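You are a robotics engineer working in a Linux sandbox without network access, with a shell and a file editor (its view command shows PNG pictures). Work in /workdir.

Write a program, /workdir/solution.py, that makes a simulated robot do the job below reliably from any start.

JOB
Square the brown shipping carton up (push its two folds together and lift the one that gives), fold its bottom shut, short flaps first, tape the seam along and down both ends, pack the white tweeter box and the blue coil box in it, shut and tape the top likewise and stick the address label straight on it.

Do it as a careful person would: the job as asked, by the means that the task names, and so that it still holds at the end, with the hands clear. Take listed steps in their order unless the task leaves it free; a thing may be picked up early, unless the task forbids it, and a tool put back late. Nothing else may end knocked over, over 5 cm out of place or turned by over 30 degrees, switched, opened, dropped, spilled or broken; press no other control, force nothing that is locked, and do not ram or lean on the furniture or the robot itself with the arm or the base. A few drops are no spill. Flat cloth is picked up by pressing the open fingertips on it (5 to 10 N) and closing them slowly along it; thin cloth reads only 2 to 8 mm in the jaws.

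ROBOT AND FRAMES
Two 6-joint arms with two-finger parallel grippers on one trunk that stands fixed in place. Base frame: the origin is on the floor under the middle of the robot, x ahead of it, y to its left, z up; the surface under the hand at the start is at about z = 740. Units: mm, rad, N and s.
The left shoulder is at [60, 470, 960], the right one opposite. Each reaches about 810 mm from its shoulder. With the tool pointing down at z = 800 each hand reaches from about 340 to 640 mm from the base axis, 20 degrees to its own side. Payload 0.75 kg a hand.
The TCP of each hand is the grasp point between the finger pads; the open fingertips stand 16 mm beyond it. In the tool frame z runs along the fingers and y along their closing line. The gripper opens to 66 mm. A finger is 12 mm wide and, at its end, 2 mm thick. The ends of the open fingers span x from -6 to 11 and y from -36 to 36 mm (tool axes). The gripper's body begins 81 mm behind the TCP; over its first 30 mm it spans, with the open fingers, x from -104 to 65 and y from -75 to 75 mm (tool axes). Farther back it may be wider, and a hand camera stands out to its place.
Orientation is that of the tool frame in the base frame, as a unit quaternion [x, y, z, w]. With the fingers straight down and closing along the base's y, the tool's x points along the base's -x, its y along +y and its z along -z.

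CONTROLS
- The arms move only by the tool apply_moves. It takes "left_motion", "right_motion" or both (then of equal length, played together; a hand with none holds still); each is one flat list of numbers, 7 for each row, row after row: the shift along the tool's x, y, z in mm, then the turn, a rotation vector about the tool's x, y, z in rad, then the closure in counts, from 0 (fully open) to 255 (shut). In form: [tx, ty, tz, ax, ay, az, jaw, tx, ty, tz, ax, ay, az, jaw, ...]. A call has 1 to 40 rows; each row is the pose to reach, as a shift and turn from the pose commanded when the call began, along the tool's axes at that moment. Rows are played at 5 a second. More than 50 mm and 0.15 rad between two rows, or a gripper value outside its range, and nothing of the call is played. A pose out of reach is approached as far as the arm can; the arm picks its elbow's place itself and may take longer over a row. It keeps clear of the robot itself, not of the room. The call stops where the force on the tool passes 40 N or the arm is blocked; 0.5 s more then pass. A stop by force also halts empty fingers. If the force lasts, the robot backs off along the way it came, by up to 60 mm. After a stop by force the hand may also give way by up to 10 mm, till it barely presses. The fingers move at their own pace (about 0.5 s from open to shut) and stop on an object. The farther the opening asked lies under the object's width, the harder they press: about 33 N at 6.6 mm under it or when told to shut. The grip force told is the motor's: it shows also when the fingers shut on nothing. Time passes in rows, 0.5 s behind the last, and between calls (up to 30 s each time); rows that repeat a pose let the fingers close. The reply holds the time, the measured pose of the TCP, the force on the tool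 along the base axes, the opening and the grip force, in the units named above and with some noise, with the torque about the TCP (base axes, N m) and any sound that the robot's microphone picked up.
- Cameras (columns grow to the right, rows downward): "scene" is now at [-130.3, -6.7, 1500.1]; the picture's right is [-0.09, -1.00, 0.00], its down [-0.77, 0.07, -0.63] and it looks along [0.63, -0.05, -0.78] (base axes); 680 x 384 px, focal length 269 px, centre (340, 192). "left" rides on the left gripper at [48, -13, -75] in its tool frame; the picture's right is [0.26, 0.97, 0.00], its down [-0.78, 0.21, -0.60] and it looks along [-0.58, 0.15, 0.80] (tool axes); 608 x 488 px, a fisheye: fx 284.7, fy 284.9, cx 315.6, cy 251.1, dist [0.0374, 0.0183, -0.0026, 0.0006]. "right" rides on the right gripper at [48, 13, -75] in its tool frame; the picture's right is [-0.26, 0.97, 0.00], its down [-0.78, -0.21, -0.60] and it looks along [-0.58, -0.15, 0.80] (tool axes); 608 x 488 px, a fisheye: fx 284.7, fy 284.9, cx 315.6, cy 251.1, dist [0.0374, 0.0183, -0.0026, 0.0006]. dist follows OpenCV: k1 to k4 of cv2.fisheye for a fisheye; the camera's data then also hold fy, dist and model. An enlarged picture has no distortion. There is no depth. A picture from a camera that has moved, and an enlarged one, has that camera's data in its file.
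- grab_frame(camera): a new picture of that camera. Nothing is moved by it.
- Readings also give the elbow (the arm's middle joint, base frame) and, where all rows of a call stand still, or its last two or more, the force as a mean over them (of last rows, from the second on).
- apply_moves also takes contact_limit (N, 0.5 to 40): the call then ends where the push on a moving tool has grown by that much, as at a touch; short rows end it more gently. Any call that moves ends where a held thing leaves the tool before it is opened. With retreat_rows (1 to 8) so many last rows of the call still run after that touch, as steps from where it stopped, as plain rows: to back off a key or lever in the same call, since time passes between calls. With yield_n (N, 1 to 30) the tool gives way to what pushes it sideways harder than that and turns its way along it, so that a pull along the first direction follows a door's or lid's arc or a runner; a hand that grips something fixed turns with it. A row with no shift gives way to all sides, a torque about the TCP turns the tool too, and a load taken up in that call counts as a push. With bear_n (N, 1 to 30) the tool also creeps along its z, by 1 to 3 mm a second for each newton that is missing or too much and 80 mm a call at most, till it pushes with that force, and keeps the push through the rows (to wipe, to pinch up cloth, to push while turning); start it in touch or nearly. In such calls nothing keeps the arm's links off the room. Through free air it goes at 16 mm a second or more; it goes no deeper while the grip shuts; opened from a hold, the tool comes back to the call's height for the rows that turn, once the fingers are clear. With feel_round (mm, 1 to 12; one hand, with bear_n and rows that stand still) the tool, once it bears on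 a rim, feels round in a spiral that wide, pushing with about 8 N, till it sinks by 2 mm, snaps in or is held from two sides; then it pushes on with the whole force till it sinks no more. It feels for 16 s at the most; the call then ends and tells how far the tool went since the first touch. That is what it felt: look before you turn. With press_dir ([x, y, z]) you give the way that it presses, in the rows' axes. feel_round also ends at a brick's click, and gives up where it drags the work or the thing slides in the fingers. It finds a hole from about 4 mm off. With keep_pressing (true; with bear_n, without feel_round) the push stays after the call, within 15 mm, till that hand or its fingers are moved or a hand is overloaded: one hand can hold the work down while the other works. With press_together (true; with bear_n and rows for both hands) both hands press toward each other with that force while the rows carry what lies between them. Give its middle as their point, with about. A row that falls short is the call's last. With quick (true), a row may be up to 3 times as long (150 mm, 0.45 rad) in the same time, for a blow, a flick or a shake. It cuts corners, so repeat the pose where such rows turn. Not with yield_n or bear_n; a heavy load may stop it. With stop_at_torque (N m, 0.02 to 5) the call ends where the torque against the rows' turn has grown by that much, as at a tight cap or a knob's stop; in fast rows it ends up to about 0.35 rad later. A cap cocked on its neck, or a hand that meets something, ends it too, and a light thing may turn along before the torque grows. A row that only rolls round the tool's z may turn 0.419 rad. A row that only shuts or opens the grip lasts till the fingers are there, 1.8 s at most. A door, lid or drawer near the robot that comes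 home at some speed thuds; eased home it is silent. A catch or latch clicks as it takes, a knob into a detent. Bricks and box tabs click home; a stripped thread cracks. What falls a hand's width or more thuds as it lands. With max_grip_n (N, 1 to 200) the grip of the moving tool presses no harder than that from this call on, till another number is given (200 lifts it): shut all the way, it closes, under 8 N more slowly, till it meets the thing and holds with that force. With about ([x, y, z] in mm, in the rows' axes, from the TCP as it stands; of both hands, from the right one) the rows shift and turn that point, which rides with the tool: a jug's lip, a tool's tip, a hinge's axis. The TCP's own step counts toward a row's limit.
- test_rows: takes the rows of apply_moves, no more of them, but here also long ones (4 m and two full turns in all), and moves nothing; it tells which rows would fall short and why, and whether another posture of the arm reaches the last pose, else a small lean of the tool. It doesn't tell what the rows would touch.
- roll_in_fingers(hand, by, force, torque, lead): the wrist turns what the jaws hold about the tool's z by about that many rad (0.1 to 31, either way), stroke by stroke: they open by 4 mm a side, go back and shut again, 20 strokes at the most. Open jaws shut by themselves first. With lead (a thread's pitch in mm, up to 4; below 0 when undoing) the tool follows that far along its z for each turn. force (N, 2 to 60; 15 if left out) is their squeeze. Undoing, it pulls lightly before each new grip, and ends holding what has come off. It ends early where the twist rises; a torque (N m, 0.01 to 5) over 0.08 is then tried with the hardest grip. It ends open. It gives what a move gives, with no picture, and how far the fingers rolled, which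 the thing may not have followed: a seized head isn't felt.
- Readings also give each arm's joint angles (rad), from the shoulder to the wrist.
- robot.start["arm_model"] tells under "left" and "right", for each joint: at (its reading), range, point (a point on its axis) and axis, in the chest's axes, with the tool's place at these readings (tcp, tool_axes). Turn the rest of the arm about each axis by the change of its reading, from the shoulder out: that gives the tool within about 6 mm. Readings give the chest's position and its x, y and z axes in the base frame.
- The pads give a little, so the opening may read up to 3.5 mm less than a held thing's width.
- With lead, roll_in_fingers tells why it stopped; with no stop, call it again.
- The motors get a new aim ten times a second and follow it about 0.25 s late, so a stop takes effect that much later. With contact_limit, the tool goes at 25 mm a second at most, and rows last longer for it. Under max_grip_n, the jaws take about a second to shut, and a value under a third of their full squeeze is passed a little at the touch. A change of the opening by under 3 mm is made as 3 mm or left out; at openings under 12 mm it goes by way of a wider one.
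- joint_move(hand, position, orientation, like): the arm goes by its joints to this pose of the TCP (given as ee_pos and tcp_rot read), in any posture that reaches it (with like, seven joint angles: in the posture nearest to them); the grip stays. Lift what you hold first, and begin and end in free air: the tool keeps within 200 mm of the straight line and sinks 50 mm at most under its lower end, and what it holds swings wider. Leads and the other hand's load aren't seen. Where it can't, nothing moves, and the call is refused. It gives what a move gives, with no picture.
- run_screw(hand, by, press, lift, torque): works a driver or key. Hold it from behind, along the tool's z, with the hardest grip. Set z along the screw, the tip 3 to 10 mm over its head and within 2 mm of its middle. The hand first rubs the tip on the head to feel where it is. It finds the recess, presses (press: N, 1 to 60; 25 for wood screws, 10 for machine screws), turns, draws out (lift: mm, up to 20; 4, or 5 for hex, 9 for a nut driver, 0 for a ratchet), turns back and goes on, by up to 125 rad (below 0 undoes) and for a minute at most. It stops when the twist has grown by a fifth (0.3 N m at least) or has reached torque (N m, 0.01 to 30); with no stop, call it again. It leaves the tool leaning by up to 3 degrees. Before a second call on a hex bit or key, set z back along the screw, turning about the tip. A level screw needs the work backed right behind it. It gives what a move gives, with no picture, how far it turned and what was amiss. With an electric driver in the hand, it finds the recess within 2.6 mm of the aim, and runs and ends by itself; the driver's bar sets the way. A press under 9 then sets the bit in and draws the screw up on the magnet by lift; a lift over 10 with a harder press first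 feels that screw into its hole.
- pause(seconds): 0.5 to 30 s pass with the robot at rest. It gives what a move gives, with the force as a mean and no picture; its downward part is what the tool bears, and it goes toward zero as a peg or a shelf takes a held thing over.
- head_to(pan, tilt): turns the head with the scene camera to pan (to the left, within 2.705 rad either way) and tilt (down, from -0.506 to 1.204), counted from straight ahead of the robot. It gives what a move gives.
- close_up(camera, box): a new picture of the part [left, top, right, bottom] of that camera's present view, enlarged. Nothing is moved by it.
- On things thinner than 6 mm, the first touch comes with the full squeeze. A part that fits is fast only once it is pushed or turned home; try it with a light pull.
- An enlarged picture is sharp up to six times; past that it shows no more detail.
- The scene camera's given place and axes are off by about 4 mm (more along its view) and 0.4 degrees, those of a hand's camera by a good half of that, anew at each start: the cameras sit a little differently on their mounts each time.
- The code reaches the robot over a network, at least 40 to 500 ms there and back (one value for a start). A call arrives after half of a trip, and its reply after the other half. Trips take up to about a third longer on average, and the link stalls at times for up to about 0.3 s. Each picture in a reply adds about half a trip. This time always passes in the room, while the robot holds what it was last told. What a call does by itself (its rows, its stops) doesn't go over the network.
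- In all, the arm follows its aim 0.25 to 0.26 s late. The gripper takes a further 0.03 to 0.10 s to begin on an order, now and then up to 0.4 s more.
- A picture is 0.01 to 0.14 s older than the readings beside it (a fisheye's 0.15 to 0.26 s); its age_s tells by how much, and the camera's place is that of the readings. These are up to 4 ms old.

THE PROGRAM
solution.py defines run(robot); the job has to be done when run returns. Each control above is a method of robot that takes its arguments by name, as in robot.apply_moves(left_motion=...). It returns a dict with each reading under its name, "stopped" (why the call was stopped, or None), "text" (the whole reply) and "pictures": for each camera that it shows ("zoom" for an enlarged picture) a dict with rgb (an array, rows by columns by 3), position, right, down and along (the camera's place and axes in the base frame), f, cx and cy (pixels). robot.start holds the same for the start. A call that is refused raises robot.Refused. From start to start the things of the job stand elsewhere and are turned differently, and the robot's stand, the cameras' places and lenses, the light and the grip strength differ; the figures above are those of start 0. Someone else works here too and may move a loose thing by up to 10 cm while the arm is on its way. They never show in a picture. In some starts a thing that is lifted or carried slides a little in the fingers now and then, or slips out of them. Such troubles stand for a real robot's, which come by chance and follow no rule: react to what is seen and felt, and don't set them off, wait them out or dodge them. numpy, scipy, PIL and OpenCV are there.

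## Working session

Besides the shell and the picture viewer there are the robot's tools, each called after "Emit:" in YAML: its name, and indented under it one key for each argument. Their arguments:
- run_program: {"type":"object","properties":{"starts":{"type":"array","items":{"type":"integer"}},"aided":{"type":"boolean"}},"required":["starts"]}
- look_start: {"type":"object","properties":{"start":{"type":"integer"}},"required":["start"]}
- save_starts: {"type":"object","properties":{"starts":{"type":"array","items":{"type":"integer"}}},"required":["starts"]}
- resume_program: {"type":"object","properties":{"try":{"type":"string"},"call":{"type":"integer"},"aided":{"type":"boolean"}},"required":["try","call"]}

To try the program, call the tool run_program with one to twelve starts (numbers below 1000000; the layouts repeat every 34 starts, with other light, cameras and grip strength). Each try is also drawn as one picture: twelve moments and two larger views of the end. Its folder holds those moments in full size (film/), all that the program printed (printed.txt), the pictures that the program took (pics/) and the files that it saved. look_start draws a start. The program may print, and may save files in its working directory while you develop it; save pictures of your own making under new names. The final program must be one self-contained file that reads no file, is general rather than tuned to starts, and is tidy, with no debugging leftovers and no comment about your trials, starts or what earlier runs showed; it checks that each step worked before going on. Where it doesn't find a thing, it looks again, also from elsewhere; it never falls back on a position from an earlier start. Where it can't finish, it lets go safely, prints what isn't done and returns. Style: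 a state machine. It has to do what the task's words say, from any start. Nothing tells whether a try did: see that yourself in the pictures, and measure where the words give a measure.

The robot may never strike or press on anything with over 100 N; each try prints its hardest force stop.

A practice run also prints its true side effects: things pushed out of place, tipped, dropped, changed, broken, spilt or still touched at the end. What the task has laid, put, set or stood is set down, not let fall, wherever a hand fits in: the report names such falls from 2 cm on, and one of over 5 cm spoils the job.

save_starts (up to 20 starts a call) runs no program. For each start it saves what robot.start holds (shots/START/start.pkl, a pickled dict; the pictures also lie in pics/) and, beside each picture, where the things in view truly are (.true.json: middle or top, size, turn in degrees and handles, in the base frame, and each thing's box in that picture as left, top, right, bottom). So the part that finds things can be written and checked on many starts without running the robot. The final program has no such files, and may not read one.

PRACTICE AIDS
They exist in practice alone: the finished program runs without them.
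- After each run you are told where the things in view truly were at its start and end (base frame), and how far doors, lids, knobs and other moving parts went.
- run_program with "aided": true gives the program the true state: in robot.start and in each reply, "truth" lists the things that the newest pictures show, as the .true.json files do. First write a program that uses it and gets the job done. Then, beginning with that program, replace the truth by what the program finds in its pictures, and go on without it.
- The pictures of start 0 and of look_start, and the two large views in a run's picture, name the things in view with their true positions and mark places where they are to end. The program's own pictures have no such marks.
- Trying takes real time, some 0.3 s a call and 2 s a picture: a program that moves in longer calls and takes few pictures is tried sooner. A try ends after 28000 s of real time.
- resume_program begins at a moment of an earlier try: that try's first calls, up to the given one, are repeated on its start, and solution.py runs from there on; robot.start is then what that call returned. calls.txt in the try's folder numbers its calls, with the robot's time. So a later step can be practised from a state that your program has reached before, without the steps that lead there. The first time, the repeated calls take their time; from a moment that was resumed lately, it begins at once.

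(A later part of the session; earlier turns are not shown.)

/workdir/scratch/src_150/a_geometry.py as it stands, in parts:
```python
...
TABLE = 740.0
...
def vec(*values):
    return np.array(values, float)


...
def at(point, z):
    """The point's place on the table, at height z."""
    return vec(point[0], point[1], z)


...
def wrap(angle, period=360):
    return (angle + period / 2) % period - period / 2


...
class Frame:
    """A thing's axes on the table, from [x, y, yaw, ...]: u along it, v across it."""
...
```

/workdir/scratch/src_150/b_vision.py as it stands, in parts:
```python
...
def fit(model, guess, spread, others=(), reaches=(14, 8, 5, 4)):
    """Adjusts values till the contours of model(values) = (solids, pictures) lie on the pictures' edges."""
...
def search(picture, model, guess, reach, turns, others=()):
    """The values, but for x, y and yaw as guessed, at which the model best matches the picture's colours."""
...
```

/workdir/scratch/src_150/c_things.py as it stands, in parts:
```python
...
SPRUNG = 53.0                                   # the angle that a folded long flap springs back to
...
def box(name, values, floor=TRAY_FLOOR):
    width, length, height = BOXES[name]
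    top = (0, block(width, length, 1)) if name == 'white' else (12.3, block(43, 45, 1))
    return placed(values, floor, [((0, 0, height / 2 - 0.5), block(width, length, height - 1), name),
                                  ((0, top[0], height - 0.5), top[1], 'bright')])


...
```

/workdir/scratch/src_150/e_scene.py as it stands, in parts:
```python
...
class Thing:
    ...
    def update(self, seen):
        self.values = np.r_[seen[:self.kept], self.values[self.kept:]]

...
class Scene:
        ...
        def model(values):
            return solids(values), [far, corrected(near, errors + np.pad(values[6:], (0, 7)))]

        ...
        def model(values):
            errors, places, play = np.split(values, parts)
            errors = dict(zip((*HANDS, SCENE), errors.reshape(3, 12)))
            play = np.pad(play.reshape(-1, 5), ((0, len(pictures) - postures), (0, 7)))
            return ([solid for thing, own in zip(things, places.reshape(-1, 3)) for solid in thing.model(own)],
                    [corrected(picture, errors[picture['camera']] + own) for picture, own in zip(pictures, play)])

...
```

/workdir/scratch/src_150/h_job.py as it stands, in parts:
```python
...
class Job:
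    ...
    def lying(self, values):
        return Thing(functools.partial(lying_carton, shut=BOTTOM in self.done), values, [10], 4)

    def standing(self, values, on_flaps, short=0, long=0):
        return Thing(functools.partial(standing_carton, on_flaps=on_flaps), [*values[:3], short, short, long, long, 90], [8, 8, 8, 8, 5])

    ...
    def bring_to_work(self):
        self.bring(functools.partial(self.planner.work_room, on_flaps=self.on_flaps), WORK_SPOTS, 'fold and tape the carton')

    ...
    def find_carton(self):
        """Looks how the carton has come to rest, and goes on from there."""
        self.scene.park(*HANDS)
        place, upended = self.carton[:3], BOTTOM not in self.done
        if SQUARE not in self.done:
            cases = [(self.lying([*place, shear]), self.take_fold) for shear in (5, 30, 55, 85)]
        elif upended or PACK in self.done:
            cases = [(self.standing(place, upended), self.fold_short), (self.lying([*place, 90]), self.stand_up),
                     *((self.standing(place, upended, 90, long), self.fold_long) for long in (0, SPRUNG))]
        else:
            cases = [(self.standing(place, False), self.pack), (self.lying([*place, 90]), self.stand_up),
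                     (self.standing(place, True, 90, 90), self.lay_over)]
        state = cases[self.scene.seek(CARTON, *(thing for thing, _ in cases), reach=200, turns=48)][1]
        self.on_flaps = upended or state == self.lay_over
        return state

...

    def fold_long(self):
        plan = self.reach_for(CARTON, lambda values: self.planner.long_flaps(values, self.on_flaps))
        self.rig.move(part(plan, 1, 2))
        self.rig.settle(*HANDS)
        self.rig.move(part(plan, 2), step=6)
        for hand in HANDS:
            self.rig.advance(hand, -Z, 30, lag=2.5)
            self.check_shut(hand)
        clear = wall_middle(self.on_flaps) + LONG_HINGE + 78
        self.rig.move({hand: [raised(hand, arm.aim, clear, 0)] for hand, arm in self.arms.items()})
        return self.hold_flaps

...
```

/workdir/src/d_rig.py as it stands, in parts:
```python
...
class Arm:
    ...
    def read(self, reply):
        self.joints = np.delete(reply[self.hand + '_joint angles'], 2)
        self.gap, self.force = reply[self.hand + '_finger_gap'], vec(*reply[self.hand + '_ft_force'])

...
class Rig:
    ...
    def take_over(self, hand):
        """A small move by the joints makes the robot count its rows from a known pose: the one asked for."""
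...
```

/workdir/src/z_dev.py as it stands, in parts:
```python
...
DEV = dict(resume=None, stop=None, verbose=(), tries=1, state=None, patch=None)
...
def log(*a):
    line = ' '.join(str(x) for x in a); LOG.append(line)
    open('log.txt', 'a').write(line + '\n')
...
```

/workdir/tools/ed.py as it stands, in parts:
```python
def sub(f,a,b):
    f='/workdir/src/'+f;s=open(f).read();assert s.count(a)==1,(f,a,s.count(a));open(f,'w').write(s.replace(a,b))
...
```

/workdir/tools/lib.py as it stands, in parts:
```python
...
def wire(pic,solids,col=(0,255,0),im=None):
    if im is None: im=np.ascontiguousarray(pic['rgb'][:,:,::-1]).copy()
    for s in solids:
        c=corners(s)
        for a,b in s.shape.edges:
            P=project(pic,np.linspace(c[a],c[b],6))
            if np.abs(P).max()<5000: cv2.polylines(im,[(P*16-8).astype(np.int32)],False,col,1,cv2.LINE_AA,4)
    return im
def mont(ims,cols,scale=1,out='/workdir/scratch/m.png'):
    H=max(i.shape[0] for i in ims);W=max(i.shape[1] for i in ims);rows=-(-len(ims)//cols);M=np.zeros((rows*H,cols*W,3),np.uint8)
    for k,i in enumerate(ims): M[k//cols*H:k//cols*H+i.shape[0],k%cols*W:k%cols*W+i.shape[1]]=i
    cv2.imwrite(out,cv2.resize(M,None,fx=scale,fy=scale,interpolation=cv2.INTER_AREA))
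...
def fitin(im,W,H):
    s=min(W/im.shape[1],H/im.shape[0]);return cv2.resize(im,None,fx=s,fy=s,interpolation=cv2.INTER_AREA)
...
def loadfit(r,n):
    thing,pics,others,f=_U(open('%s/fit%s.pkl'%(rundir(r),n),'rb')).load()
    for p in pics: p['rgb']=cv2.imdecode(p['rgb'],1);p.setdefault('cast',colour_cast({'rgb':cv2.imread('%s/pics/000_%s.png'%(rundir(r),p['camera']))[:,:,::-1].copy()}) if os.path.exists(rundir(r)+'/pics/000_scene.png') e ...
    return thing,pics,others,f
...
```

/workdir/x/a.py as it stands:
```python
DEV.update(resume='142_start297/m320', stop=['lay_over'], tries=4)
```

```bash
cd /workdir; awk '/STATE fold_short2/{f=1} f{print}' runs/150_start310/log.txt | cut -c1-190 | head -75
```

```text
STATE fold_short2 802 t=1794
  see 803 carton 342,-292,-90,1,0,1,-12,90 0.98/183 bb=90 bt=-10 bw=90 fb=90 lb=90 lw=90 rb=90 rw=90 C 270,-294,792 y90 t90
  see 804 tray 309,20,79 0.95/63 
  see 805 tray 309,20,79 0.94/64 
  m 806 l 333,112,832 lag 5,-2,2 g26 F-8,8,4
  see 808 tray 309,20,78 0.86/102 
  m 809 l 328,114,764 lag 0,-1,-1 g26 F3,-4,7
  m 810 l 328,115,752 lag -0,0,-0 g26 F0,-1,6
  m 811 l 328,115,746 lag 0,1,1 g26 F-1,0,5
  m 812 l 328,117,743 lag -0,2,-3 g4 F-6,4,4
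  m 813 l 327,139,742 lag -0,2,-3 g4 F10,-11,-11
  m 814 l 327,137,744 lag 0,1,-1 g17 F10,-11,-8
  m 815 l 329,136,830 lag 2,-1,0 g17 F-2,2,-10
  m 816 l 241,228,1026 lag 1,-2,2 g17 F2,-2,-8
  see 817 tray 308,50,78 0.89/56 
  see 818 carton 342,-292,-90,1,0,1,-12,90 0.99/189 bb=90 bt=-10 bw=90 fb=90 lb=90 lw=90 rb=90 rw=90 C 270,-294,792 y90 t90
  m 819 l 343,-153,930 lag 0,2,-5 g0 F-12,20,-0
  m 821 r 342,-430,932 lag 0,-1,-4 g0 F2,-1,6
  see 824 carton 342,-292,-90,1,0,2,-12,90 0.93/332 bb=90 bt=-10 bw=90 fb=90 lb=90 lw=90 rb=90 rw=90 C 270,-294,792 y90 t90
  m 825 l 342,-162,822 lag -1,3,-3 g0 F-13,21,5 r 344,-418,822 lag 2,2,-3 g0 F0,-1,5
  m 826 l 342,-163,821 lag -1,2,-4 g0 F-8,15,6 r 343,-416,821 lag 2,4,-4 g0 F10,-3,-9
  m 827 l 342,-163,822 lag -1,2,-3 g0 F-8,16,3 r 343,-417,823 lag 2,3,-2 g0 F10,-4,-7
  m 828 l 342,-165,824 lag -1,0,-1 g0 F-10,18,4 r 344,-418,826 lag 2,2,1 g0 F10,-3,-8
  m 829 l 343,-180,825 lag -0,-1,-0 g0 F-15,27,3
  adv 835 18.0 r 348,-406,828 lag 6,-4,3 F8,-13,-0 l 347,-178,824 lag 4,1,-1 F-8,17,4
  m 836 l 299,-80,819 lag -1,1,-6 g0 F10,-15,-10 r 323,-334,832 lag -1,1,7 g0 F9,3,-7
  m 837 l 302,-78,940 lag 2,-5,5 g0 F-1,0,-10 r 322,-348,940 lag -2,-5,5 g0 F0,0,-10
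  see 838 carton 313,-206,-86,1,0,1,-12,90 0.99/166 bb=90 bt=-10 bw=90 fb=90 lb=90 lw=90 rb=90 rw=90 C 241,-214,792 y94 t90
  see 839 carton 313,-206,-86,2,0,1,-12,90 0.99/165 bt=-10 bw=90 fb=90 lb=90 lw=90 rb=90 rw=90 C 241,-214,792 y94 t90
  m 840 l 320,-41,945 lag 1,-0,0 g66 F2,-3,-8
  m 841 r 345,-376,956 lag 4,-5,3 g66 F5,0,-3
  see 844 carton 313,-206,-86,1,1,1,-12,90 0.97/295 bb=90 bt=-10 bw=90 fb=90 lb=90 lw=90 rb=90 rw=90 C 241,-214,792 y94 t90 I 318,-208,748
  m 845 l 321,-49,879 lag 1,1,-2 g66 F2,-2,6 r 341,-361,891 lag 1,1,2 g66 F2,-2,7
  m 846 l 319,-51,879 lag -1,-0,-2 g66 F10,-16,-2 r 340,-359,890 lag -0,4,0 g66 F-4,-2,4
  m 847 l 318,-51,881 lag -2,-1,-0 g66 F-1,2,-8 r 341,-359,892 lag 0,4,2 g66 F13,1,-3
  m 848 l 319,-51,881 lag -1,-1,-0 g66 F1,-5,-7 r 338,-360,890 lag -2,2,0 g66 F-10,-3,-2
  ! 849 stopped in row 17 (right hand): the force on the tool passed its limit at 48 N (the readings are from after th
  m 849 l 326,-119,822 lag 0,0,0 g66 F-2,6,-4 r 340,-284,849 lag 0,0,0 g66 F-4,-2,2
  m 850 l 327,-121,826 lag 1,-2,4 g66 F-7,17,-3 r 341,-284,848 lag 0,-0,-0 g66 F-13,-9,11
  m 851 l 321,-105,883 lag 4,-4,6 g66 F10,-23,-4 r 333,-296,900 lag 2,-1,-7 g66 F-1,1,-11
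  m 852 l 241,229,1028 lag 1,-1,4 g66 F1,-1,7
  m 855 r 304,-742,1034 lag 4,-3,-10 g66 F-8,10,-7
STATE find_carton2 856 t=1926
  m 857 l 240,232,1023 lag -0,2,-1 g66 F-6,10,-4
  m 858 r 298,-742,1045 lag -2,-2,1 g66 F-8,11,-5
  see 860 carton 316,-204,-85,6,2,1,-12,90 0.83/147 bb=90 bt=-10 bw=90 fb=90 lb=90 lt=42 lw=90 rb=90 rt=50 rw=90 C 244,-214,792 y95 t90 I 321,-207,748
  see 861 carton 376,-207,-85,88 0.48/80 rt=50 rw=90 C 244,-214,792 y95 t90 I 321,-207,748
  see 862 carton 315,-204,-85,90,90,1,-12,90 0.98/157 rt=50 rw=90 C 244,-214,792 y95 t90 I 321,-207,748
  see 863 carton 315,-204,-85,90,90,53,53,90 0.64/91 rt=50 rw=90 C 244,-214,792 y95 t90 I 321,-207,748
STATE fold_long2 863 t=0
  see 864 carton 316,-204,-85,90,90,2,-12,90 0.97/156 rt=50 rw=90 C 244,-214,792 y95 t90 I 321,-207,748
  m 865 l 206,-165,952 lag -0,1,-7 g0 F-5,21,-3
  m 867 r 431,-129,948 lag 3,3,-11 g0 F-9,-6,2
  see 870 carton 317,-206,-84,90,90,0,-11,90 0.96/201 bb=90 bt=-10 bw=90 fb=90 lb=90 lt=42 lw=90 rb=90 rt=50 rw=90 C 244,-214,792 y95 t90 I 321,-207,748
  m 871 l 206,-164,897 lag -1,3,-5 g0 F0,-4,7 r 428,-133,891 lag -1,0,-11 g0 F-4,-3,3
  m 872 l 207,-165,898 lag -1,2,-4 g0 F-2,7,3 r 428,-132,895 lag -1,1,-7 g0 F1,1,-8
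  m 873 l 208,-167,900 lag 1,0,-2 g0 F-6,22,-0 r 430,-133,898 lag 1,1,-4 g0 F3,4,-7
  m 874 l 207,-169,902 lag 0,-1,-0 g0 F-4,16,2 r 431,-132,905 lag 2,1,2 g0 F15,10,-3
  ! 875 stopped in row 16 (right hand): the force on the tool passed its limit at 40 N (the readings are from after th
  m 875 l 212,-181,907 lag 0,0,0 g0 F4,-16,4 r 384,-149,908 lag 0,0,0 g0 F-7,-5,-2
  m 876 l 205,-183,908 lag -7,-2,1 g12 F-7,10,-3 r 389,-151,909 lag 5,-2,1 g12 F-11,-8,-0
  m 877 l 215,-158,958 lag 1,-3,1 g12 F7,-24,-2 r 383,-168,955 lag 1,2,-7 g12 F-0,3,-10
  m 878 l 241,227,1026 lag 1,-2,2 g12 F9,-11,2
  m 880 r 304,-740,1038 lag 4,-0,-6 g12 F-0,1,-9
STATE find_carton2 881 t=1987
  m 882 l 240,232,1027 lag -0,2,3 g12 F-7,10,-6
  m 883 r 295,-739,1046 lag -5,1,2 g12 F-9,10,-5
  see 885 carton 305,-222,-87,4,2,2,-2,90 0.80/105 bb=90 bt=-3 bw=90 fb=90 lb=90 lt=42 lw=90 rt=50 rw=90 C 230,-226,792 y93 t90 I 307,-222,748
  see 886 carton 352,-219,-87,92 0.63/76 rt=50 rw=90 C 230,-226,792 y93 t90 I 307,-222,748
  see 887 carton 302,-220,-87,90,90,2,-4,90 0.98/121 rt=50 rw=90 C 230,-226,792 y93 t90 I 307,-222,748
  see 888 carton 304,-220,-88,90,90,53,53,90 0.54/64 rt=50 rw=90 C 230,-226,792 y93 t90 I 307,-222,748
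STATE fold_long2 888 t=0
  see 889 carton 302,-219,-87,90,90,2,-4,90 0.98/118 rt=50 rw=90 C 230,-226,792 y93 t90 I 307,-222,748
  m 890 l 191,-178,957 lag -3,-0,-3 g0 F-5,21,-3
  m 892 r 420,-151,945 lag 4,-0,-14 g0 F0,-1,4
```

```bash
cd /workdir; grep -n "def short_flap_plan\|def short_plan" -A24 src/f_plans.py; grep -n "def short_flaps" -A22 src/g_planner.py; grep -n "^WORK_SPOTS" -A2 src/g_planner.py; grep -n "def standing_carton" -A24 src/c_things.py; cd tools; python3 sf.py 150_start310 844 860 862
```

```text
83:def short_flap_plan(carton, on_flaps, tilt):
84-    """Each hand's inner finger folds a short flap in; then the fingers close over flap and wall to crease it."""
85-    frame, hinge = Frame(carton), wall_middle(on_flaps) - TABLE + SHORT_HINGE
86-    stations = [(-25, 120, OPEN), (-16, 56, OPEN)]
87-    stations += [(54 * sin(a) - 2 * cos(a), 54 * cos(a) + 2 * sin(a), OPEN) for a in (*range(0, 121, 15), 130)]
88-    stations += [(26, -36, 30), (16, -36, 20), (42, -30, OPEN), (50, 10, OPEN), (45, 110, OPEN)]
89-    plan = {}
90-    for hand, side, lean in ((LEFT, -1, tilt), (RIGHT, 1, 12)):
91-        axes = turn(frame.u, 12) @ tool(frame.yaw + 90 + 90 * side, lean, 90 * side)
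92-        inner = -np.sign(axes[:, 1] @ frame.u) * side
93-        plan[hand] = [put(frame(side * (LENGTH / 2 - inward), 15, hinge + up), axes, gap, TIP + Y * inner * gap / 2)
94-                      for inward, up, gap in stations]
95-    return plan
96-
97-
98-def hold_pose(carton, on_flaps, up, along=-78.0, across=0.0, gap=60):
99-    """The left hand over the long flaps."""
100-    frame = Frame(carton)
101-    return put(frame(along, across, wall_middle(on_flaps) - TABLE + LONG_HINGE + up), tool(frame.yaw, 40, 180), gap)
102-
103-
104-def long_flap_plan(carton, on_flaps):
105-    """The left hand folds the near long flap and the right hand the far one, opposite each other."""
106-    frame, hinge = Frame(carton), wall_middle(on_flaps) - TABLE + LONG_HINGE
107-    stations = [(118, 115), (118, 58), (84, 58), (62, 56), (42, 50), (28, 34), (22, 15), (24, 0)]
85:    def short_flaps(self, carton, on_flaps):
86-        return self.suit(functools.partial(short_flap_plan, carton, on_flaps), [(28,), (35,)], CARTON)
87-
88-    def long_flaps(self, carton, on_flaps):
89-        return self.suit(functools.partial(long_flap_plan, carton, on_flaps), [()], CARTON)
90-
91-    def carrying(self, start, goal, on_flaps):
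92-        options = itertools.product((33, 44), (0, 30), (0, 180))
93-        return self.suit(functools.partial(carry_plan, start, goal, 120 if on_flaps else 85), options, CARTON)
94-
95-    def tipping(self, carton, lying):
96-        options = itertools.product((33, 38), (45, 30, 15, 5), (90, -90))
97-        return self.suit(functools.partial(tip_plan, carton, lying), options, CARTON)
98-
99-    def arming(self, values):
100-        return self.suit(functools.partial(gun_plan, values), [()], TAPE_GUN)
101-
102-    def fetching(self, values, roll):
103-        """The way to take up the gun wherever it lies."""
104-        return self.suit(functools.partial(gun_plan, values, roll), [(None,), (110,), (180,), (250,), (320,), (30,)], TAPE_GUN)
105-
106-    def shoving(self, values, home):
107-        """The way to slide the gun toward its place, as far as it goes."""
23:WORK_SPOTS = nearest(grid(range(312, 400, 12), range(-220, -130, 10), (-85, -92, -99)), vec(345, -185, -92))
24-LABEL_SPOTS = nearest(grid(range(315, 380, 15), range(-240, -150, 20), (-100, -90, -80, -70)), WORK_SPOTS[0])
25-LABEL_SPOTS += grid((320, 335), (-255, -270), (-70, -60))
57:def standing_carton(values, on_flaps):
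58-    """On its top flaps or on its shut bottom: [x, y, yaw, four upper flap angles, shear]. Folded flaps keep it square."""
59-    shear = values[7] if on_flaps and values[3] < 45 else 90
60-    return tube(at(values, wall_middle(on_flaps)), turn(Z, values[2]), shear, values[3:7], [90 * (not on_flaps)] * 4)
61-
62-
63-def shut_carton(values):
64-    return standing_carton([*values, 90, 90, 90, 90], False)
65-
66-
67-def tray(values):
68-    rim = tuple((x * (TRAY[0] / 2 - 13) + 13 * cos(a + b), y * (TRAY[1] / 2 - 13) + 13 * sin(a + b))
69-                for a, x, y in ((0, 1, 1), (90, -1, 1), (180, -1, -1), (270, 1, -1)) for b in (0, 45, 90))
70-    return placed(values, TABLE, [((0, 0, 8), prism(rim, 5), 'orange')])
71-
72-
73-def box(name, values, floor=TRAY_FLOOR):
74-    width, length, height = BOXES[name]
75-    top = (0, block(width, length, 1)) if name == 'white' else (12.3, block(43, 45, 1))
76-    return placed(values, floor, [((0, 0, height / 2 - 0.5), block(width, length, height - 1), name),
77-                                  ((0, top[0], height - 0.5), top[1], 'bright')])
78-
79-
80-def feeder(values):
81-    """About the label's middle; the yaw points from the label's free end into the feeder."""
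```

View /workdir/scratch/m.png

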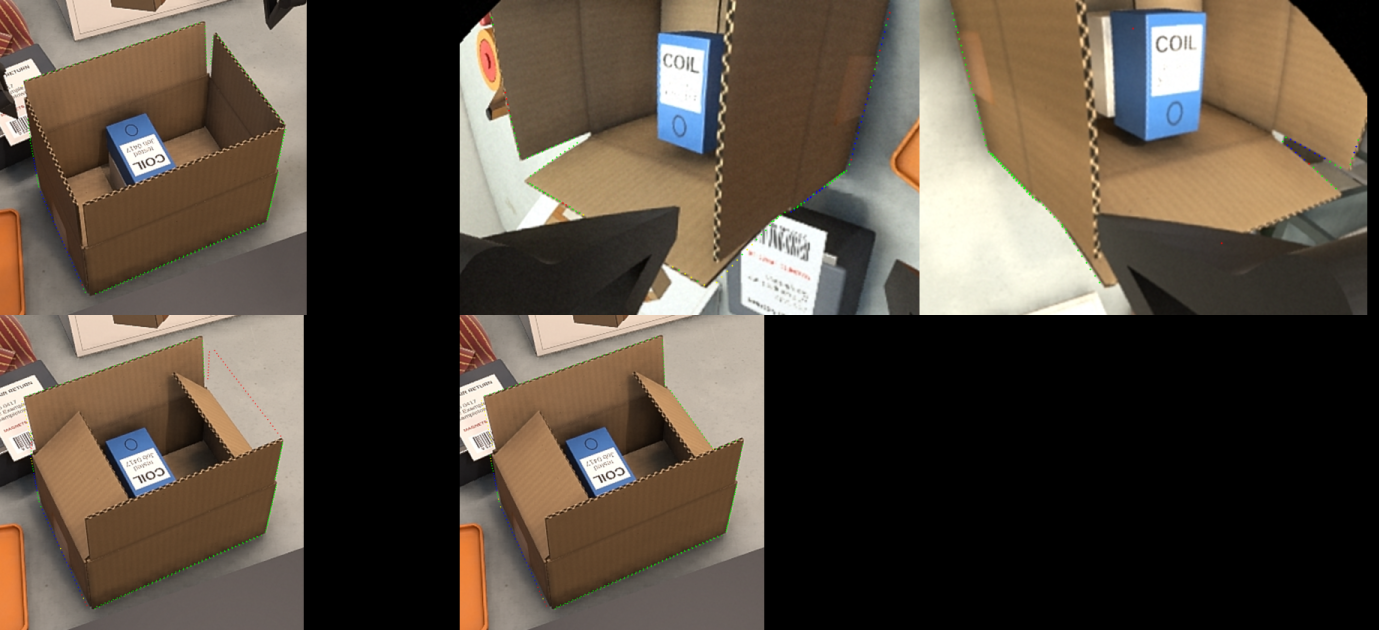

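```bash
cd /workdir; python3 - <<'E'
import glob,re,collections
for f in sorted(glob.glob('/workdir/runs/1[2-5]*/log.txt')):
    st=None
    L=open(f).read().split('\n')
    if not L or not L[0].startswith('STATE survey'): continue
    o=[]
    for i,l in enumerate(L):
        if l.startswith('STATE'): st=l.split()[1]
        if l.startswith('  !') and 'left the tool' not in l:
            m=re.search(r'row (\d+) \((\w).*?at (\d+) N',l)
            o.append(st+':'+('r%s%s %sN'%m.groups() if m else l[8:50]))
    if o: print(f[14:26],' | '.join(o)[:260])
E
grep -n "^def gripper" -B12 -A14 src/*.py | cut -d- -f3- | head -60; grep -n "def suit" -B14 -A8 src/g_planner.py
```

```text
126_start108 fold_short2:r15l 40N
126_start133 shove_gun:r9r 40N
127_start166 tape:right hand out of reach, approached as far | tape:the right hand cannot follow its path | tape:the right hand cannot follow its path | tape:the right hand cannot follow its path
127_start170 fold_short2:r13l 40N
129_start220 pack2:r5l 43N | pack2:r4l 40N | pack2:r6l 42N | pack2:r3l 40N
131_start208 tidy_up:r9l 40N
131_start226 tape2:r14r 40N
131_start242 tidy_up:r7l 40N
139_start276 hold_flaps2:r3l 40N
150_start310 fold_short2:r17r 48N | fold_long2:r16r 40N | fold_long2:r16l 40N | fold_long2:r16l 40N | fold_long2:r16l 40N | fold_long2:r14r 40N | fold_long2:r14r 40N | fold_long2:r14r 40N
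        return self.values[2]


def taped(picture, line, across):
    """Whether tape covers both sides of a line on the carton, with no three points in a row left bare. Tape is of a
    warmer colour than the card beside it."""
    def warmth(aside):
        return np.minimum(*(sample(picture, 'warm', project(picture, np.array(line) + across * aside * side)) for side in (-1, 1)))

    return np.convolve(warmth(10) - warmth(50) < 0.22, np.ones(3)).max() < 3


src/e_scene.py:59:def gripper(pose):
    """The gripper as solids."""
    parts = [((-6, 0, -130), block(68, 152, 116)), ((-78, 0, -112), block(76, 44, 46))]
    for side, pad in ((-1, -pose.gap / 2), (1, pose.gap / 2)):
        parts += [((0, pad + side * 8, -14), block(24, 16, 56)), ((0, pad + side * 17, -56), block(56, 26, 32))]
    return [Solid(pose.place + pose.axes @ vec(*offset), pose.axes, shape, None) for offset, shape in parts]


def raised(hand, pose, z, inward):
    """The pose lifted till its lowest point is at z, and drawn in: by so much, or as far as the arm's reach asks."""
    lift = max(z - hull(pose)[:, 2].min(), 0)
    w = wrist(hand, pose) + Z * lift
    if lift:
        inward = max(inward, norm(w[:2]) - np.sqrt(582 ** 2 - w[2] ** 2))
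    return shifted(pose, Z * lift - unit(at(w, 0)) * inward)
37-
38-    def __init__(self, scene):
39-        self.scene = scene
40-        self.turned = True      # the carton's last stroke did not only shift it
41-
42-    def spare(self, plan, *but):
43-        """The least room along a plan: for the joints, and between the hands and all but the named things."""
44-        return min(ease(plan), clearance(swept(plan), self.scene.obstacles(*but)) / 2)
45-
46-    def free(self, solids, *but):
47-        """The room between these solids and the robot, or all but the named things."""
48-        others, points = self.scene.obstacles(*but), skeleton(solids)
49-        return min(clearance(points, [*others, ROBOT_BODY]), clearance(skeleton(others), solids)) / 2
50-
51:    def suit(self, planner, options, *but):
52-        """The plan in which each hand has the option that suits it; with its rating."""
53-        plans = [planner(*option) for option in options]
54-        rated = {hand: best((plan[hand] for plan in plans), lambda poses: self.spare({hand: poses}, *but)) for hand in plans[0]}
55-        return min(rating for rating, _ in rated.values()), {hand: poses for hand, (_, poses) in rated.items()}
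56-
57-    def sliding(self, start, goal):
58-        options = itertools.product((15, 22), (90, -90))
59-        return self.suit(functools.partial(rim_plan, start, goal), options, PARTS_TRAY, *BOXES)
```

```bash
cd /workdir; grep -n "^BOXES\|SHORT_HINGE\|^TRAY_FLOOR" src/c_things.py | head -4; grep -n "def wall_middle" -A3 src/c_things.py; cat tools/sf.py; grep -n "^def tube" -A22 src/c_things.py; awk '/STATE pack2/{f=1} f{print} /STATE fold_short2/{exit}' runs/150_start310/log.txt | cut -c1-150 | tail -42
```

```text
7:LONG_HINGE, SHORT_HINGE = 52.0, 48.0            # from the middle of the walls
10:BOXES = {'white': (56.0, 75.0, 48.0), 'blue': (50.0, 85.0, 40.0)}
35:            (-X * LENGTH / 2, -across, WIDTH, SHORT_HINGE), (X * LENGTH / 2, across, WIDTH, SHORT_HINGE),
53:def wall_middle(on_flaps):
54-    return TABLE + LONG_HINGE + (FLAP if on_flaps else 0.3)
55-
56-
"""sf.py RUN N[w].. : show saved fits (w = wire frame)"""
from lib import *
ims=[]
for n in sys.argv[2:]:
    thing,pics,others,f=loadfit(sys.argv[1],n.rstrip('w'))
    for p in pics: ims.append(fitin(wire(p,thing.model(f.values)) if n.endswith('w') else hits(p,thing.model(f.values),others),660,420))
mont(ims,2 if len(ims)<5 else 3,1 if len(ims)<5 else 0.75)
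29:def tube(middle, axes, shear, upper, lower):
30-    """The opened carton: x runs along the long walls, z along the tube. The flaps at its two ends are folded
31-    inward by the angles in `upper` and `lower`, in the order -x, +x, -y, +y."""
32-    across = heading(shear)
33-    solids = []
34-    for k, (offset, along, length, hinge) in enumerate([
35-            (-X * LENGTH / 2, -across, WIDTH, SHORT_HINGE), (X * LENGTH / 2, across, WIDTH, SHORT_HINGE),
36-            (-across * WIDTH / 2, X, LENGTH, LONG_HINGE), (across * WIDTH / 2, -X, LENGTH, LONG_HINGE)]):
37-        out = np.cross(along, Z)
38-        wall = np.stack([along, -out, Z], 1)
39-        solids.append(Solid(middle + axes @ (offset + out * CARD / 2), axes @ wall, block(length + 3, CARD, WALL), 'card'))
40-        for end, angle in ((1, upper[k]), (-1, lower[k])):
41-            flap = wall @ turn(X, -end * angle)
42-            place = offset + Z * end * hinge + flap @ vec(0, -CARD / 2, end * FLAP / 2)
43-            solids.append(Solid(middle + axes @ place, axes @ flap, block(length - 4, CARD, FLAP), 'card'))
44-    return solids
45-
46-
47-def lying_carton(values, shut=False):
48-    """About the long wall that it lies on: [x, y, yaw, shear]. Its far end may be shut."""
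49-    middle = Frame(values)(WIDTH / 2 * cos(values[3]), 0, CARD + WIDTH / 2 * sin(values[3]))
50-    return tube(middle, turn(Z, values[2]) @ turn(X, 90), values[3], [0] * 4, [90 * shut] * 4)
51-
  m 757 l 323,127,751 lag -1,1,-1 g27 F-2,3,6
  m 758 l 323,128,745 lag -1,2,-0 g27 F-4,3,8
  m 759 l 321,125,745 lag -3,-1,-1 g6 F-6,5,6
  m 760 l 326,109,746 lag 3,3,-0 g6 F-9,14,6
  m 761 l 324,106,746 lag 1,0,-0 g18 F-7,10,4
  m 762 l 325,105,830 lag 2,-1,-0 g18 F-1,2,-9
  m 763 l 240,230,1028 lag 0,-0,4 g18 F9,-12,5
  see 764 tray 309,20,79 0.97/64 
  see 765 white 299,-23,-104 0.95/40 
  see 766 blue 318,63,81 1.00/44 
  see 767 white 299,-23,-104 0.93/39 
  m 769 r 304,-30,829 lag 5,-6,-19 g66 F1,3,5
  m 771 r 301,-25,853 lag 2,-2,5 g66 F-6,-16,1
  see 773 white 299,-23,-104 0.89/64 
  m 774 r 306,-22,809 lag 7,1,4 g66 F0,3,6
  m 775 r 303,-25,805 lag 4,-2,0 g66 F1,1,3
  m 776 r 301,-27,803 lag 2,-4,-2 g66 F3,4,3
  m 777 r 301,-23,807 lag 2,0,2 g66 F-4,-10,3
  m 778 r 299,-23,775 lag -0,0,2 g66 F1,3,5
  m 779 r 298,-24,772 lag -1,-1,-1 g55 F-3,-10,4
  m 781 r 364,-291,791 lag -1,1,-1 g55 F1,2,3
  m 782 r 364,-291,770 lag -1,1,1 g55 F-3,-2,13
  m 783 r 362,-291,768 lag -3,1,-1 g66 F-4,-1,4
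  m 784 r 363,-294,979 lag -1,-2,1 g66 F0,1,-10
STATE pack2 784 t=1751
  see 785 carton 342,-292,-90,1,0,1,-12,90 0.97/185 bb=90 bt=-10 bw=90 fb=90 lb=90 lw=90 rb=90 rw=90 C 270,-294,792 y90 t90
  see 786 tray 309,20,79 0.94/60 
  see 787 blue 318,63,81 1.00/44 
  see 788 blue 318,63,81 1.00/44 
  m 789 r 327,61,847 lag 8,-2,7 g66 F-9,-27,-1
  see 791 blue 318,63,81 0.95/82 
  m 792 r 322,62,801 lag 4,-2,4 g66 F-1,-2,5
  m 793 r 319,61,795 lag 1,-2,-2 g66 F-8,-21,2
  m 794 r 319,62,795 lag 1,-2,-2 g66 F-9,-27,2
  m 795 r 318,65,798 lag -0,2,1 g66 F-10,-31,1
  m 796 r 318,65,765 lag 0,2,0 g66 F2,4,6
  m 797 r 318,65,764 lag 0,1,-1 g49 F-2,-3,5
  m 799 r 363,-290,831 lag 1,2,-1 g49 F2,1,7
  m 800 r 363,-289,810 lag 2,3,1 g49 F0,0,11
  m 801 r 362,-288,807 lag -0,4,-2 g66 F-2,-0,6
  m 802 r 362,-292,975 lag 0,-0,5 g66 F1,0,-11
STATE fold_short2 802 t=1794
```

```bash
cd /workdir/tools; cat > boxin.py <<'E'
"""where the blue box stands in the carton at the start of the short flaps"""
from lib import *
import glob as gl, re
for r in sorted(sum((gl.glob('/workdir/runs/%s*'%a) for a in sys.argv[1:]),[])):
    L=open(r+'/log.txt').read().split('\n'); on=False; last=None
    for l in L:
        if l.startswith('STATE'):
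            if on: break
            on=l.split()[1]=='fold_short2'
        if on and l.startswith('  see') and 'carton' in l: last=l.split()[1]
    if not last: continue
    thing,pics,others,f=loadfit(r.split('/')[-1],last)
    fr=Frame(f.values); model=lambda v: (box('blue',v,TABLE+4+48),pics)
    fs=[fit(model,vec(*fr(a,20)[:2],fr.yaw+b),[4,4,4] if 0 else vec(8,8,8),thing.model(f.values)) for a in (-12,0,12) for b in (90,-90)]
    g=max(fs,key=lambda x:x.count*x.share); d=at(g.values,0)-at(f.values,0)
    print(r[-3:],'u %.0f v %.0f yaw %.0f  %.2f/%d'%(d@fr.u,d@fr.v,wrap(g.values[2]-fr.yaw-90,180),g.share,g.count))
E
grep -n "^def fit" -A6 ../src/b_vision.py; python3 boxin.py 150_ 142_start29 126_start108 127_start170 2>&1 | tail -30
```

```text
203:def fit(model, guess, spread, others=(), reaches=(14, 8, 5, 4)):
204-    """Adjusts values till the contours of model(values) = (solids, pictures) lie on the pictures' edges."""
205-    guess, spread = np.array(guess, float), np.array(spread, float)
206-    values = guess.copy()
207-    for reach in reaches:
208-        solids, pictures = model(values)
209-        found, visible = [], 0
108 u 12 v 31 yaw -1  0.49/24
170 u -15 v 11 yaw 1  0.46/65
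290 u 7 v 30 yaw -2  0.43/61
291 u 14 v 18 yaw 2  0.23/33
292 u -6 v 31 yaw -0  0.38/56
293 u -16 v 22 yaw -1  0.24/35
294 u 9 v 12 yaw -2  0.49/65
295 u -14 v 14 yaw -4  0.30/44
296 u -15 v 19 yaw -4  0.27/37
298 u -17 v 29 yaw -1  0.40/60
299 u 8 v 10 yaw -0  0.46/64
300 u -14 v 31 yaw 1  0.45/67
301 u 11 v 18 yaw -3  0.27/39
302 u -13 v 21 yaw -4  0.25/37
303 u 12 v 20 yaw 1  0.27/39
304 u 11 v 19 yaw -7  0.25/36
305 u 13 v 9 yaw 2  0.44/59
306 u 13 v 15 yaw -2  0.22/31
307 u 10 v 18 yaw 2  0.24/35
308 u 13 v 20 yaw -6  0.24/33
309 u 17 v 14 yaw -1  0.48/67
310 u 10 v 10 yaw -1  0.36/51
```

```bash
cd /workdir/tools; python3 - <<'E'
s=open('boxin.py').read()
s=s.replace("model=lambda v: (box('blue',v,TABLE+4+48),pics)","model=lambda v: (box('blue',v[:3],v[3]),pics)")
s=s.replace("fit(model,vec(*fr(a,20)[:2],fr.yaw+b),[4,4,4] if 0 else vec(8,8,8),thing.model(f.values)) for a in (-12,0,12) for b in (90,-90)","fit(model,vec(*fr(a,c)[:2],fr.yaw+b,TABLE+52),vec(8,8,8,8),[],(30,20,14,8,5,4)) for a in (-8,8) for c in (10,25) for b in (90,-90)")
s=s.replace("g.share,g.count))","g.share,g.count),'floor %.0f'%g.values[3])\n    ims+=[fitin(wire(p,model(g.values)[0]),330,260) for p in pics]")
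s=s.replace("for r in sorted","ims=[]\nfor r in sorted")+"mont(ims,3,1)\n"
open('boxin.py','w').write(s)
E
python3 boxin.py 150_start310 150_start309 126_start108 127_start170 2>&1 | tail -30
```

```text
108 u 10 v 29 yaw 1  0.53/31 floor 795
170 u 10 v 11 yaw 0  0.43/73 floor 794
309 u 16 v 12 yaw -2  0.41/71 floor 795
310 u -19 v 7 yaw -1  0.32/56 floor 797
```

View /workdir/scratch/m.png

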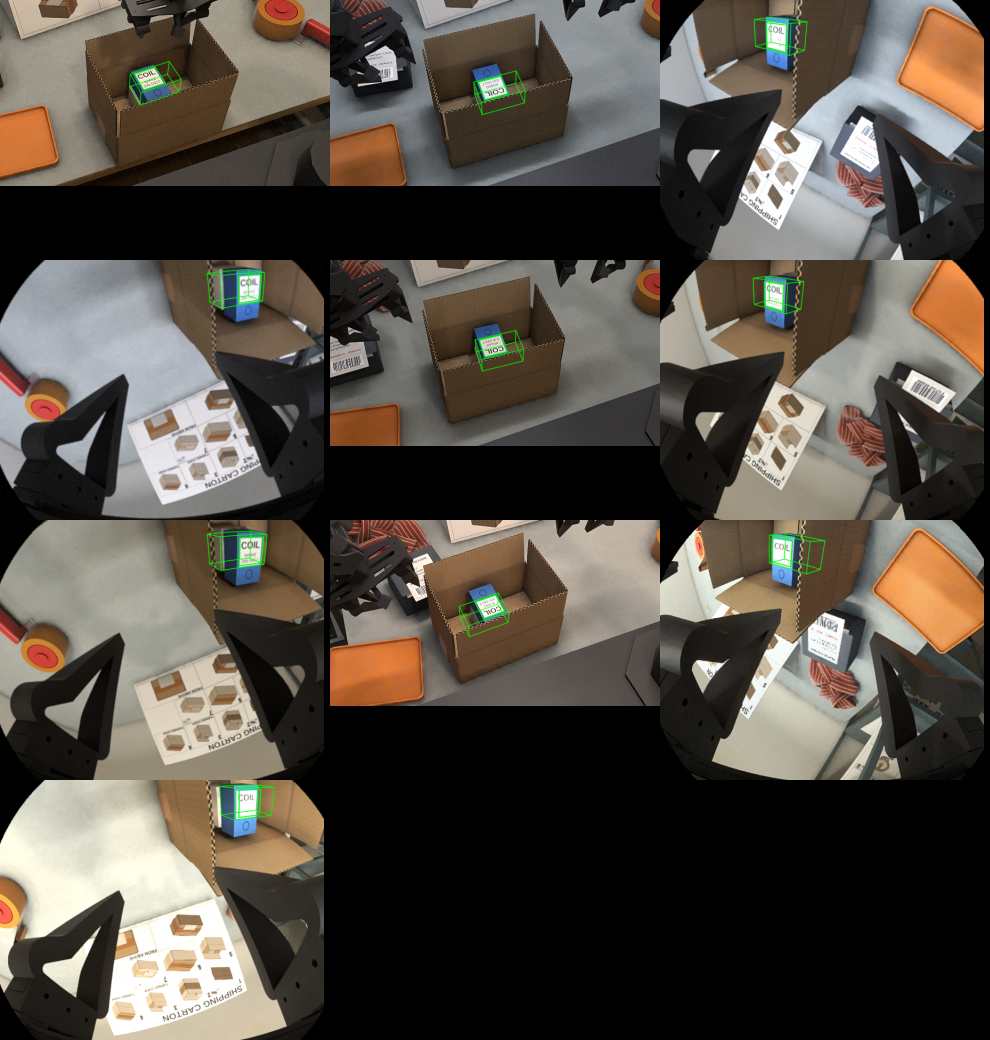

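```bash
cd /workdir/tools; sed -i 's/for b in (90,-90)/for b in (0,180)/; s/-fr.yaw-90,180/-fr.yaw,180/' boxin.py; python3 boxin.py 150_ 142_start29 126_start108 127_start170 2>&1 | tail -30
```

```text
108 u -3 v 17 yaw -0  0.77/46 floor 795
170 u -2 v 23 yaw 0  0.80/136 floor 793
290 u -6 v 19 yaw -0  0.78/124 floor 792
291 u -1 v 21 yaw -0  0.82/146 floor 794
292 u 5 v 19 yaw -0  0.80/132 floor 793
293 u -2 v 20 yaw -1  0.81/146 floor 793
294 u -3 v 24 yaw -1  0.82/147 floor 793
295 u 4 v 29 yaw -2  0.82/145 floor 793
296 u -2 v 20 yaw 2  0.78/123 floor 793
298 u -4 v 19 yaw 0  0.77/136 floor 792
299 u -4 v 22 yaw -2  0.81/138 floor 792
300 u -1 v 19 yaw -1  0.77/137 floor 793
301 u -1 v 20 yaw -1  0.82/138 floor 794
302 u 3 v 23 yaw -0  0.81/145 floor 793
303 u -3 v 23 yaw 1  0.79/133 floor 793
304 u -2 v 19 yaw -2  0.80/143 floor 793
305 u 0 v 20 yaw -0  0.81/146 floor 793
306 u -0 v 20 yaw -1  0.81/132 floor 793
307 u -4 v 20 yaw -1  0.76/136 floor 793
308 u -1 v 19 yaw -1  0.78/130 floor 791
309 u 4 v 25 yaw -1  0.80/143 floor 793
310 u -4 v 22 yaw -1  0.66/116 floor 793
```

```bash
cd /workdir/tools; python3 - <<'E'
from ed import *
sub(J,'''            cases = [(self.standing(place, upended), self.fold_short), (self.lying([*place, 90]), self.stand_up),
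                     *((self.standing(place, upended, 90, long), self.fold_long) for long in (0, SPRUNG))]
''','''            cases = [*((self.standing(place, upended, short), self.fold_short) for short in (0, 45, 90)),
                     (self.standing(place, upended, 90, SPRUNG), self.fold_long), (self.lying([*place, 90]), self.stand_up)]
''')
sub(J,'''    def fold_long(self):
''','''    def fold_long(self):
        if self.attempt:
            self.bring_to_work()
''')
E
cd ..; grep -n "def seek" -A30 src/e_scene.py; grep -n "def update" -B12 -A8 src/e_scene.py src/c_things.py src/b_vision.py | cut -d- -f3- | head -40; cat > x/r.py <<'E'
def fresh(job):
    for h, arm in job.arms.items():
        arm.play = vec((0.12, 1.08, 0.38, 0.18, 0.17, 0.2), (0, -1.35, -0.34, 0, -0.04, 0)); job.rig.take_over(h)
E
cat x/r.py > x/a.py; cat >> x/a.py <<'E'
DEV.update(resume='150_start310/m802', trace=['fold_short'], stop=['take_label2'], tries=4, patch=fresh)
E
python3 tools/build.py x/a.py
```

```text
188:    def seek(self, name, *ways, reach=160, turns=180):
189-        """Looks for a thing that rests in one of these ways, and gives the number of that way. It looks near the last
190-        place, then all over the table; with the scene camera, then from above with the hand cameras."""
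191-        hands = sorted(self.free_hands, key=lambda hand: norm(OVERHEAD[hand].place - ways[0].place))
192-        for picture in map(self.overview, (SCENE, *hands)):
193-            for middle, radius in ((ways[0].place, reach), (WORKPLACE, 480)):
194-                finds = [way.at(middle) for way in ways]
195-                ratings = [self.sight(name, thing, picture, radius, turns) for thing in finds]
196-                self.things[name] = finds[np.argmax(ratings)] if max(ratings) else ways[0]
197-                if max(ratings):
198-                    return np.argmax(ratings)
199-        raise Trouble(f'the {name} cannot be found')
200-
201-    def measure(self, hand, held, solids_at):
202-        """Where a held thing is from the pose that the hand aims at, as the scene camera and the right one see it."""
203-        aim, errors = self.rig.arms[hand].aim, self.rig.arms[RIGHT].errors
204-
205-        def moved(values):
206-            return Pose(values[:3] + matrix(values[3:6]) @ held.place, matrix(values[3:6]) @ held.axes)
207-
208-        def solids(values):
209-            return solids_at(aim.place + aim.axes @ moved(values).place, aim.axes @ moved(values).axes)
210-
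211-        def model(values):
212-            return solids(values), [far, corrected(near, errors + np.pad(values[6:], (0, 7)))]
213-
214-        far, near = self.rig.look(SCENE, skeleton(solids(np.zeros(6)))), self.rig.look(RIGHT)
215-        fits = (fit(model, np.eye(11)[4] * pivot, [8, 8, 8, 0.12, 0.12, 0.004] + [0.006] * 5, self.in_front(None), (40, 25, 14, 8, 5, 4))
216-                for pivot in (0, 0.2, -0.2, 0.4))
217-        found = best(fits, lambda found: found.share, 0.5)[1]
218-        check(found.share > 0.3 and found.count >= 20, f'the {hand} hand has lost what it held')


class Thing:
    """A model, its values as last seen or expected, and how far those beyond x, y and yaw may be off. Only so many
    values are kept from a look; the others stay as expected."""

    def __init__(self, model, values, spread=(), kept=3):
        self.model, self.values, self.spread, self.kept = model, vec(*values), vec(12, 12, 6, *spread), kept

    def at(self, place):
        return Thing(self.model, [*place[:2], *self.values[2:]], self.spread[3:], self.kept)

src/e_scene.py:30:    def update(self, seen):
        self.values = np.r_[seen[:self.kept], self.values[self.kept:]]

    @property
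    def solids(self):
        return self.model(self.values)

    @property
    def corners(self):
```

Emit:
resume_program:
  try: "150_start310"
  call: 802
  aided: true

```text
start 310: the program ran to its end; ended at 2925 s after 512 calls; force stops 4, the hardest at 40 N; side effects: ship tray was pushed out of place; picture: runs/153_start310/film.png
truly, at the start (base frame, mm): brown shipping carton middle [342.0, -371.0, 742.0], turned -65.0 degrees; white tweeter box middle [304.0, -81.0, 769.0], turned 77.0 degrees; brown shipping carton inside top [301.0, -390.0, 818.0], turned -65.0 degrees; blue coil box middle [322.0, 7.0, 765.0], turned 81.0 degrees; address label middle [461.0, -99.0, 815.0], turned -80.0 degrees; orange parts tray middle [313.0, -37.0, 746.0], turned 79.0 degrees; label feeder middle [487.0, -94.0, 777.0], turned -80.0 degrees; brown shipping carton left bottom flap middle [250.0, -376.0, 748.0], turned to 0.0 degrees (shut 90.0, open 0.0); brown shipping carton left wall middle [327.0, -340.0, 748.0], turned to 2.0 degrees (shut 90.0, open 0.0); brown shipping carton front bottom flap middle [261.0, -409.0, 742.0], turned to 0.0 degrees (shut 90.0, open 0.0); brown shipping carton left top flap middle [403.0, -304.0, 748.0], turned to 0.0 degrees (shut 90.0, open 0.0); brown shipping carton front top flap middle [422.0, -334.0, 742.0], turned to 0.0 degrees (shut 90.0, open 0.0); brown shipping carton back bottom flap middle [325.0, -545.0, 751.0], turned to 0.0 degrees (shut 90.0, open 0.0); brown shipping carton back wall middle [405.0, -507.0, 751.0], turned to 178.0 degrees (shut 90.0, open 0.0); brown shipping carton back top flap middle [486.0, -469.0, 751.0], turned to 0.0 degrees (shut 90.0, open 0.0);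 red grille cloth middle [686.0, -43.0, 761.0], its own corners [[703.0, 46.0, 741.0], [767.0, -51.0, 741.0], [587.0, -97.0, 741.0], [618.0, -49.0, 777.0]], 23% lying open
truly, at the end (base frame, mm): brown shipping carton middle [396.0, -198.0, 792.0], turned -86.0 degrees; address label middle [466.0, -97.0, 815.0], turned -81.0 degrees; brown shipping carton left top flap middle [313.0, -131.0, 839.0], turned to 89.8 degrees (shut 90.0, open 0.0); brown shipping carton back top flap middle [281.0, -208.0, 843.0], turned to 90.1 degrees (shut 90.0, open 0.0); brown shipping carton front top flap middle [358.0, -201.0, 843.0], turned to 90.0 degrees (shut 90.0, open 0.0); brown shipping carton left wall middle [310.0, -93.0, 792.0], turned to 89.8 degrees (shut 90.0, open 0.0); brown shipping carton right top flap middle [325.0, -278.0, 839.0], turned to 89.8 degrees (shut 90.0, open 0.0); brown shipping carton back wall middle [243.0, -211.0, 792.0], turned to 90.2 degrees (shut 90.0, open 0.0); brown shipping carton right wall middle [328.0, -316.0, 792.0], turned to 89.8 degrees (shut 90.0, open 0.0); label feeder middle [487.0, -93.0, 777.0], turned -80.0 degrees; orange parts tray middle [312.0, 47.0, 746.0], turned 78.0 degrees; red tape gun middle [350.0, -722.0, 769.0], turned 4.0 degrees; carton leaflet middle [704.0, -414.0, 873.0], turned -90.0 degrees; red grille cloth middle [686.0, -43.0, 761.0], its own corners [[703.0, 46.0, 741.0], [767.0, -51.0, 741.0], [587.0, -97.0, 741.0], [618.0, -49.0, 777.0]], 23% lying open
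truly, parts that move: brown shipping carton left bottom flap turns from 90 (shut) to 0 (open) degrees: 0 at the start, 0 to 156.8 on the way, 89.7 at the end; brown shipping carton left wall turns from 90 (shut) to 0 (open) degrees: 2 at the start, 2 to 135 on the way, 89.8 at the end; brown shipping carton front bottom flap turns from 90 (shut) to 0 (open) degrees: 0 at the start, 0 to 90.3 on the way, 90 at the end; brown shipping carton left top flap turns from 90 (shut) to 0 (open) degrees: 0 at the start, 0 to 158.1 on the way, 89.8 at the end; brown shipping carton front top flap turns from 90 (shut) to 0 (open) degrees: 0 at the start, -1.4 to 90.3 on the way, 90 at the end; brown shipping carton back bottom flap turns from 90 (shut) to 0 (open) degrees: 0 at the start, -30.7 to 90.3 on the way, 90 at the end; brown shipping carton back wall turns from 90 (shut) to 0 (open) degrees: 178 at the start, 45 to 178 on the way, 90.2 at the end; brown shipping carton back top flap turns from 90 (shut) to 0 (open) degrees: 0 at the start, -31.7 to 90.3 on the way, 90.1 at the end
fold_short2 804 | fold_long2 893 | hold_flaps2 914 | take_gun2 937 | tape2 949 | check_tape2 974 | hold_flaps2 977 | hold_flaps: stopped in row 20 (left hand): the force on the tool passed its limit at 40 N (the readings are from after the stop); the commanded pose is now the measured one
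hold_flaps2 1107 | take_gun2 1273 | tape2 1286 | check_tape2 1311 | take_label2 1314 | calls 1314
```

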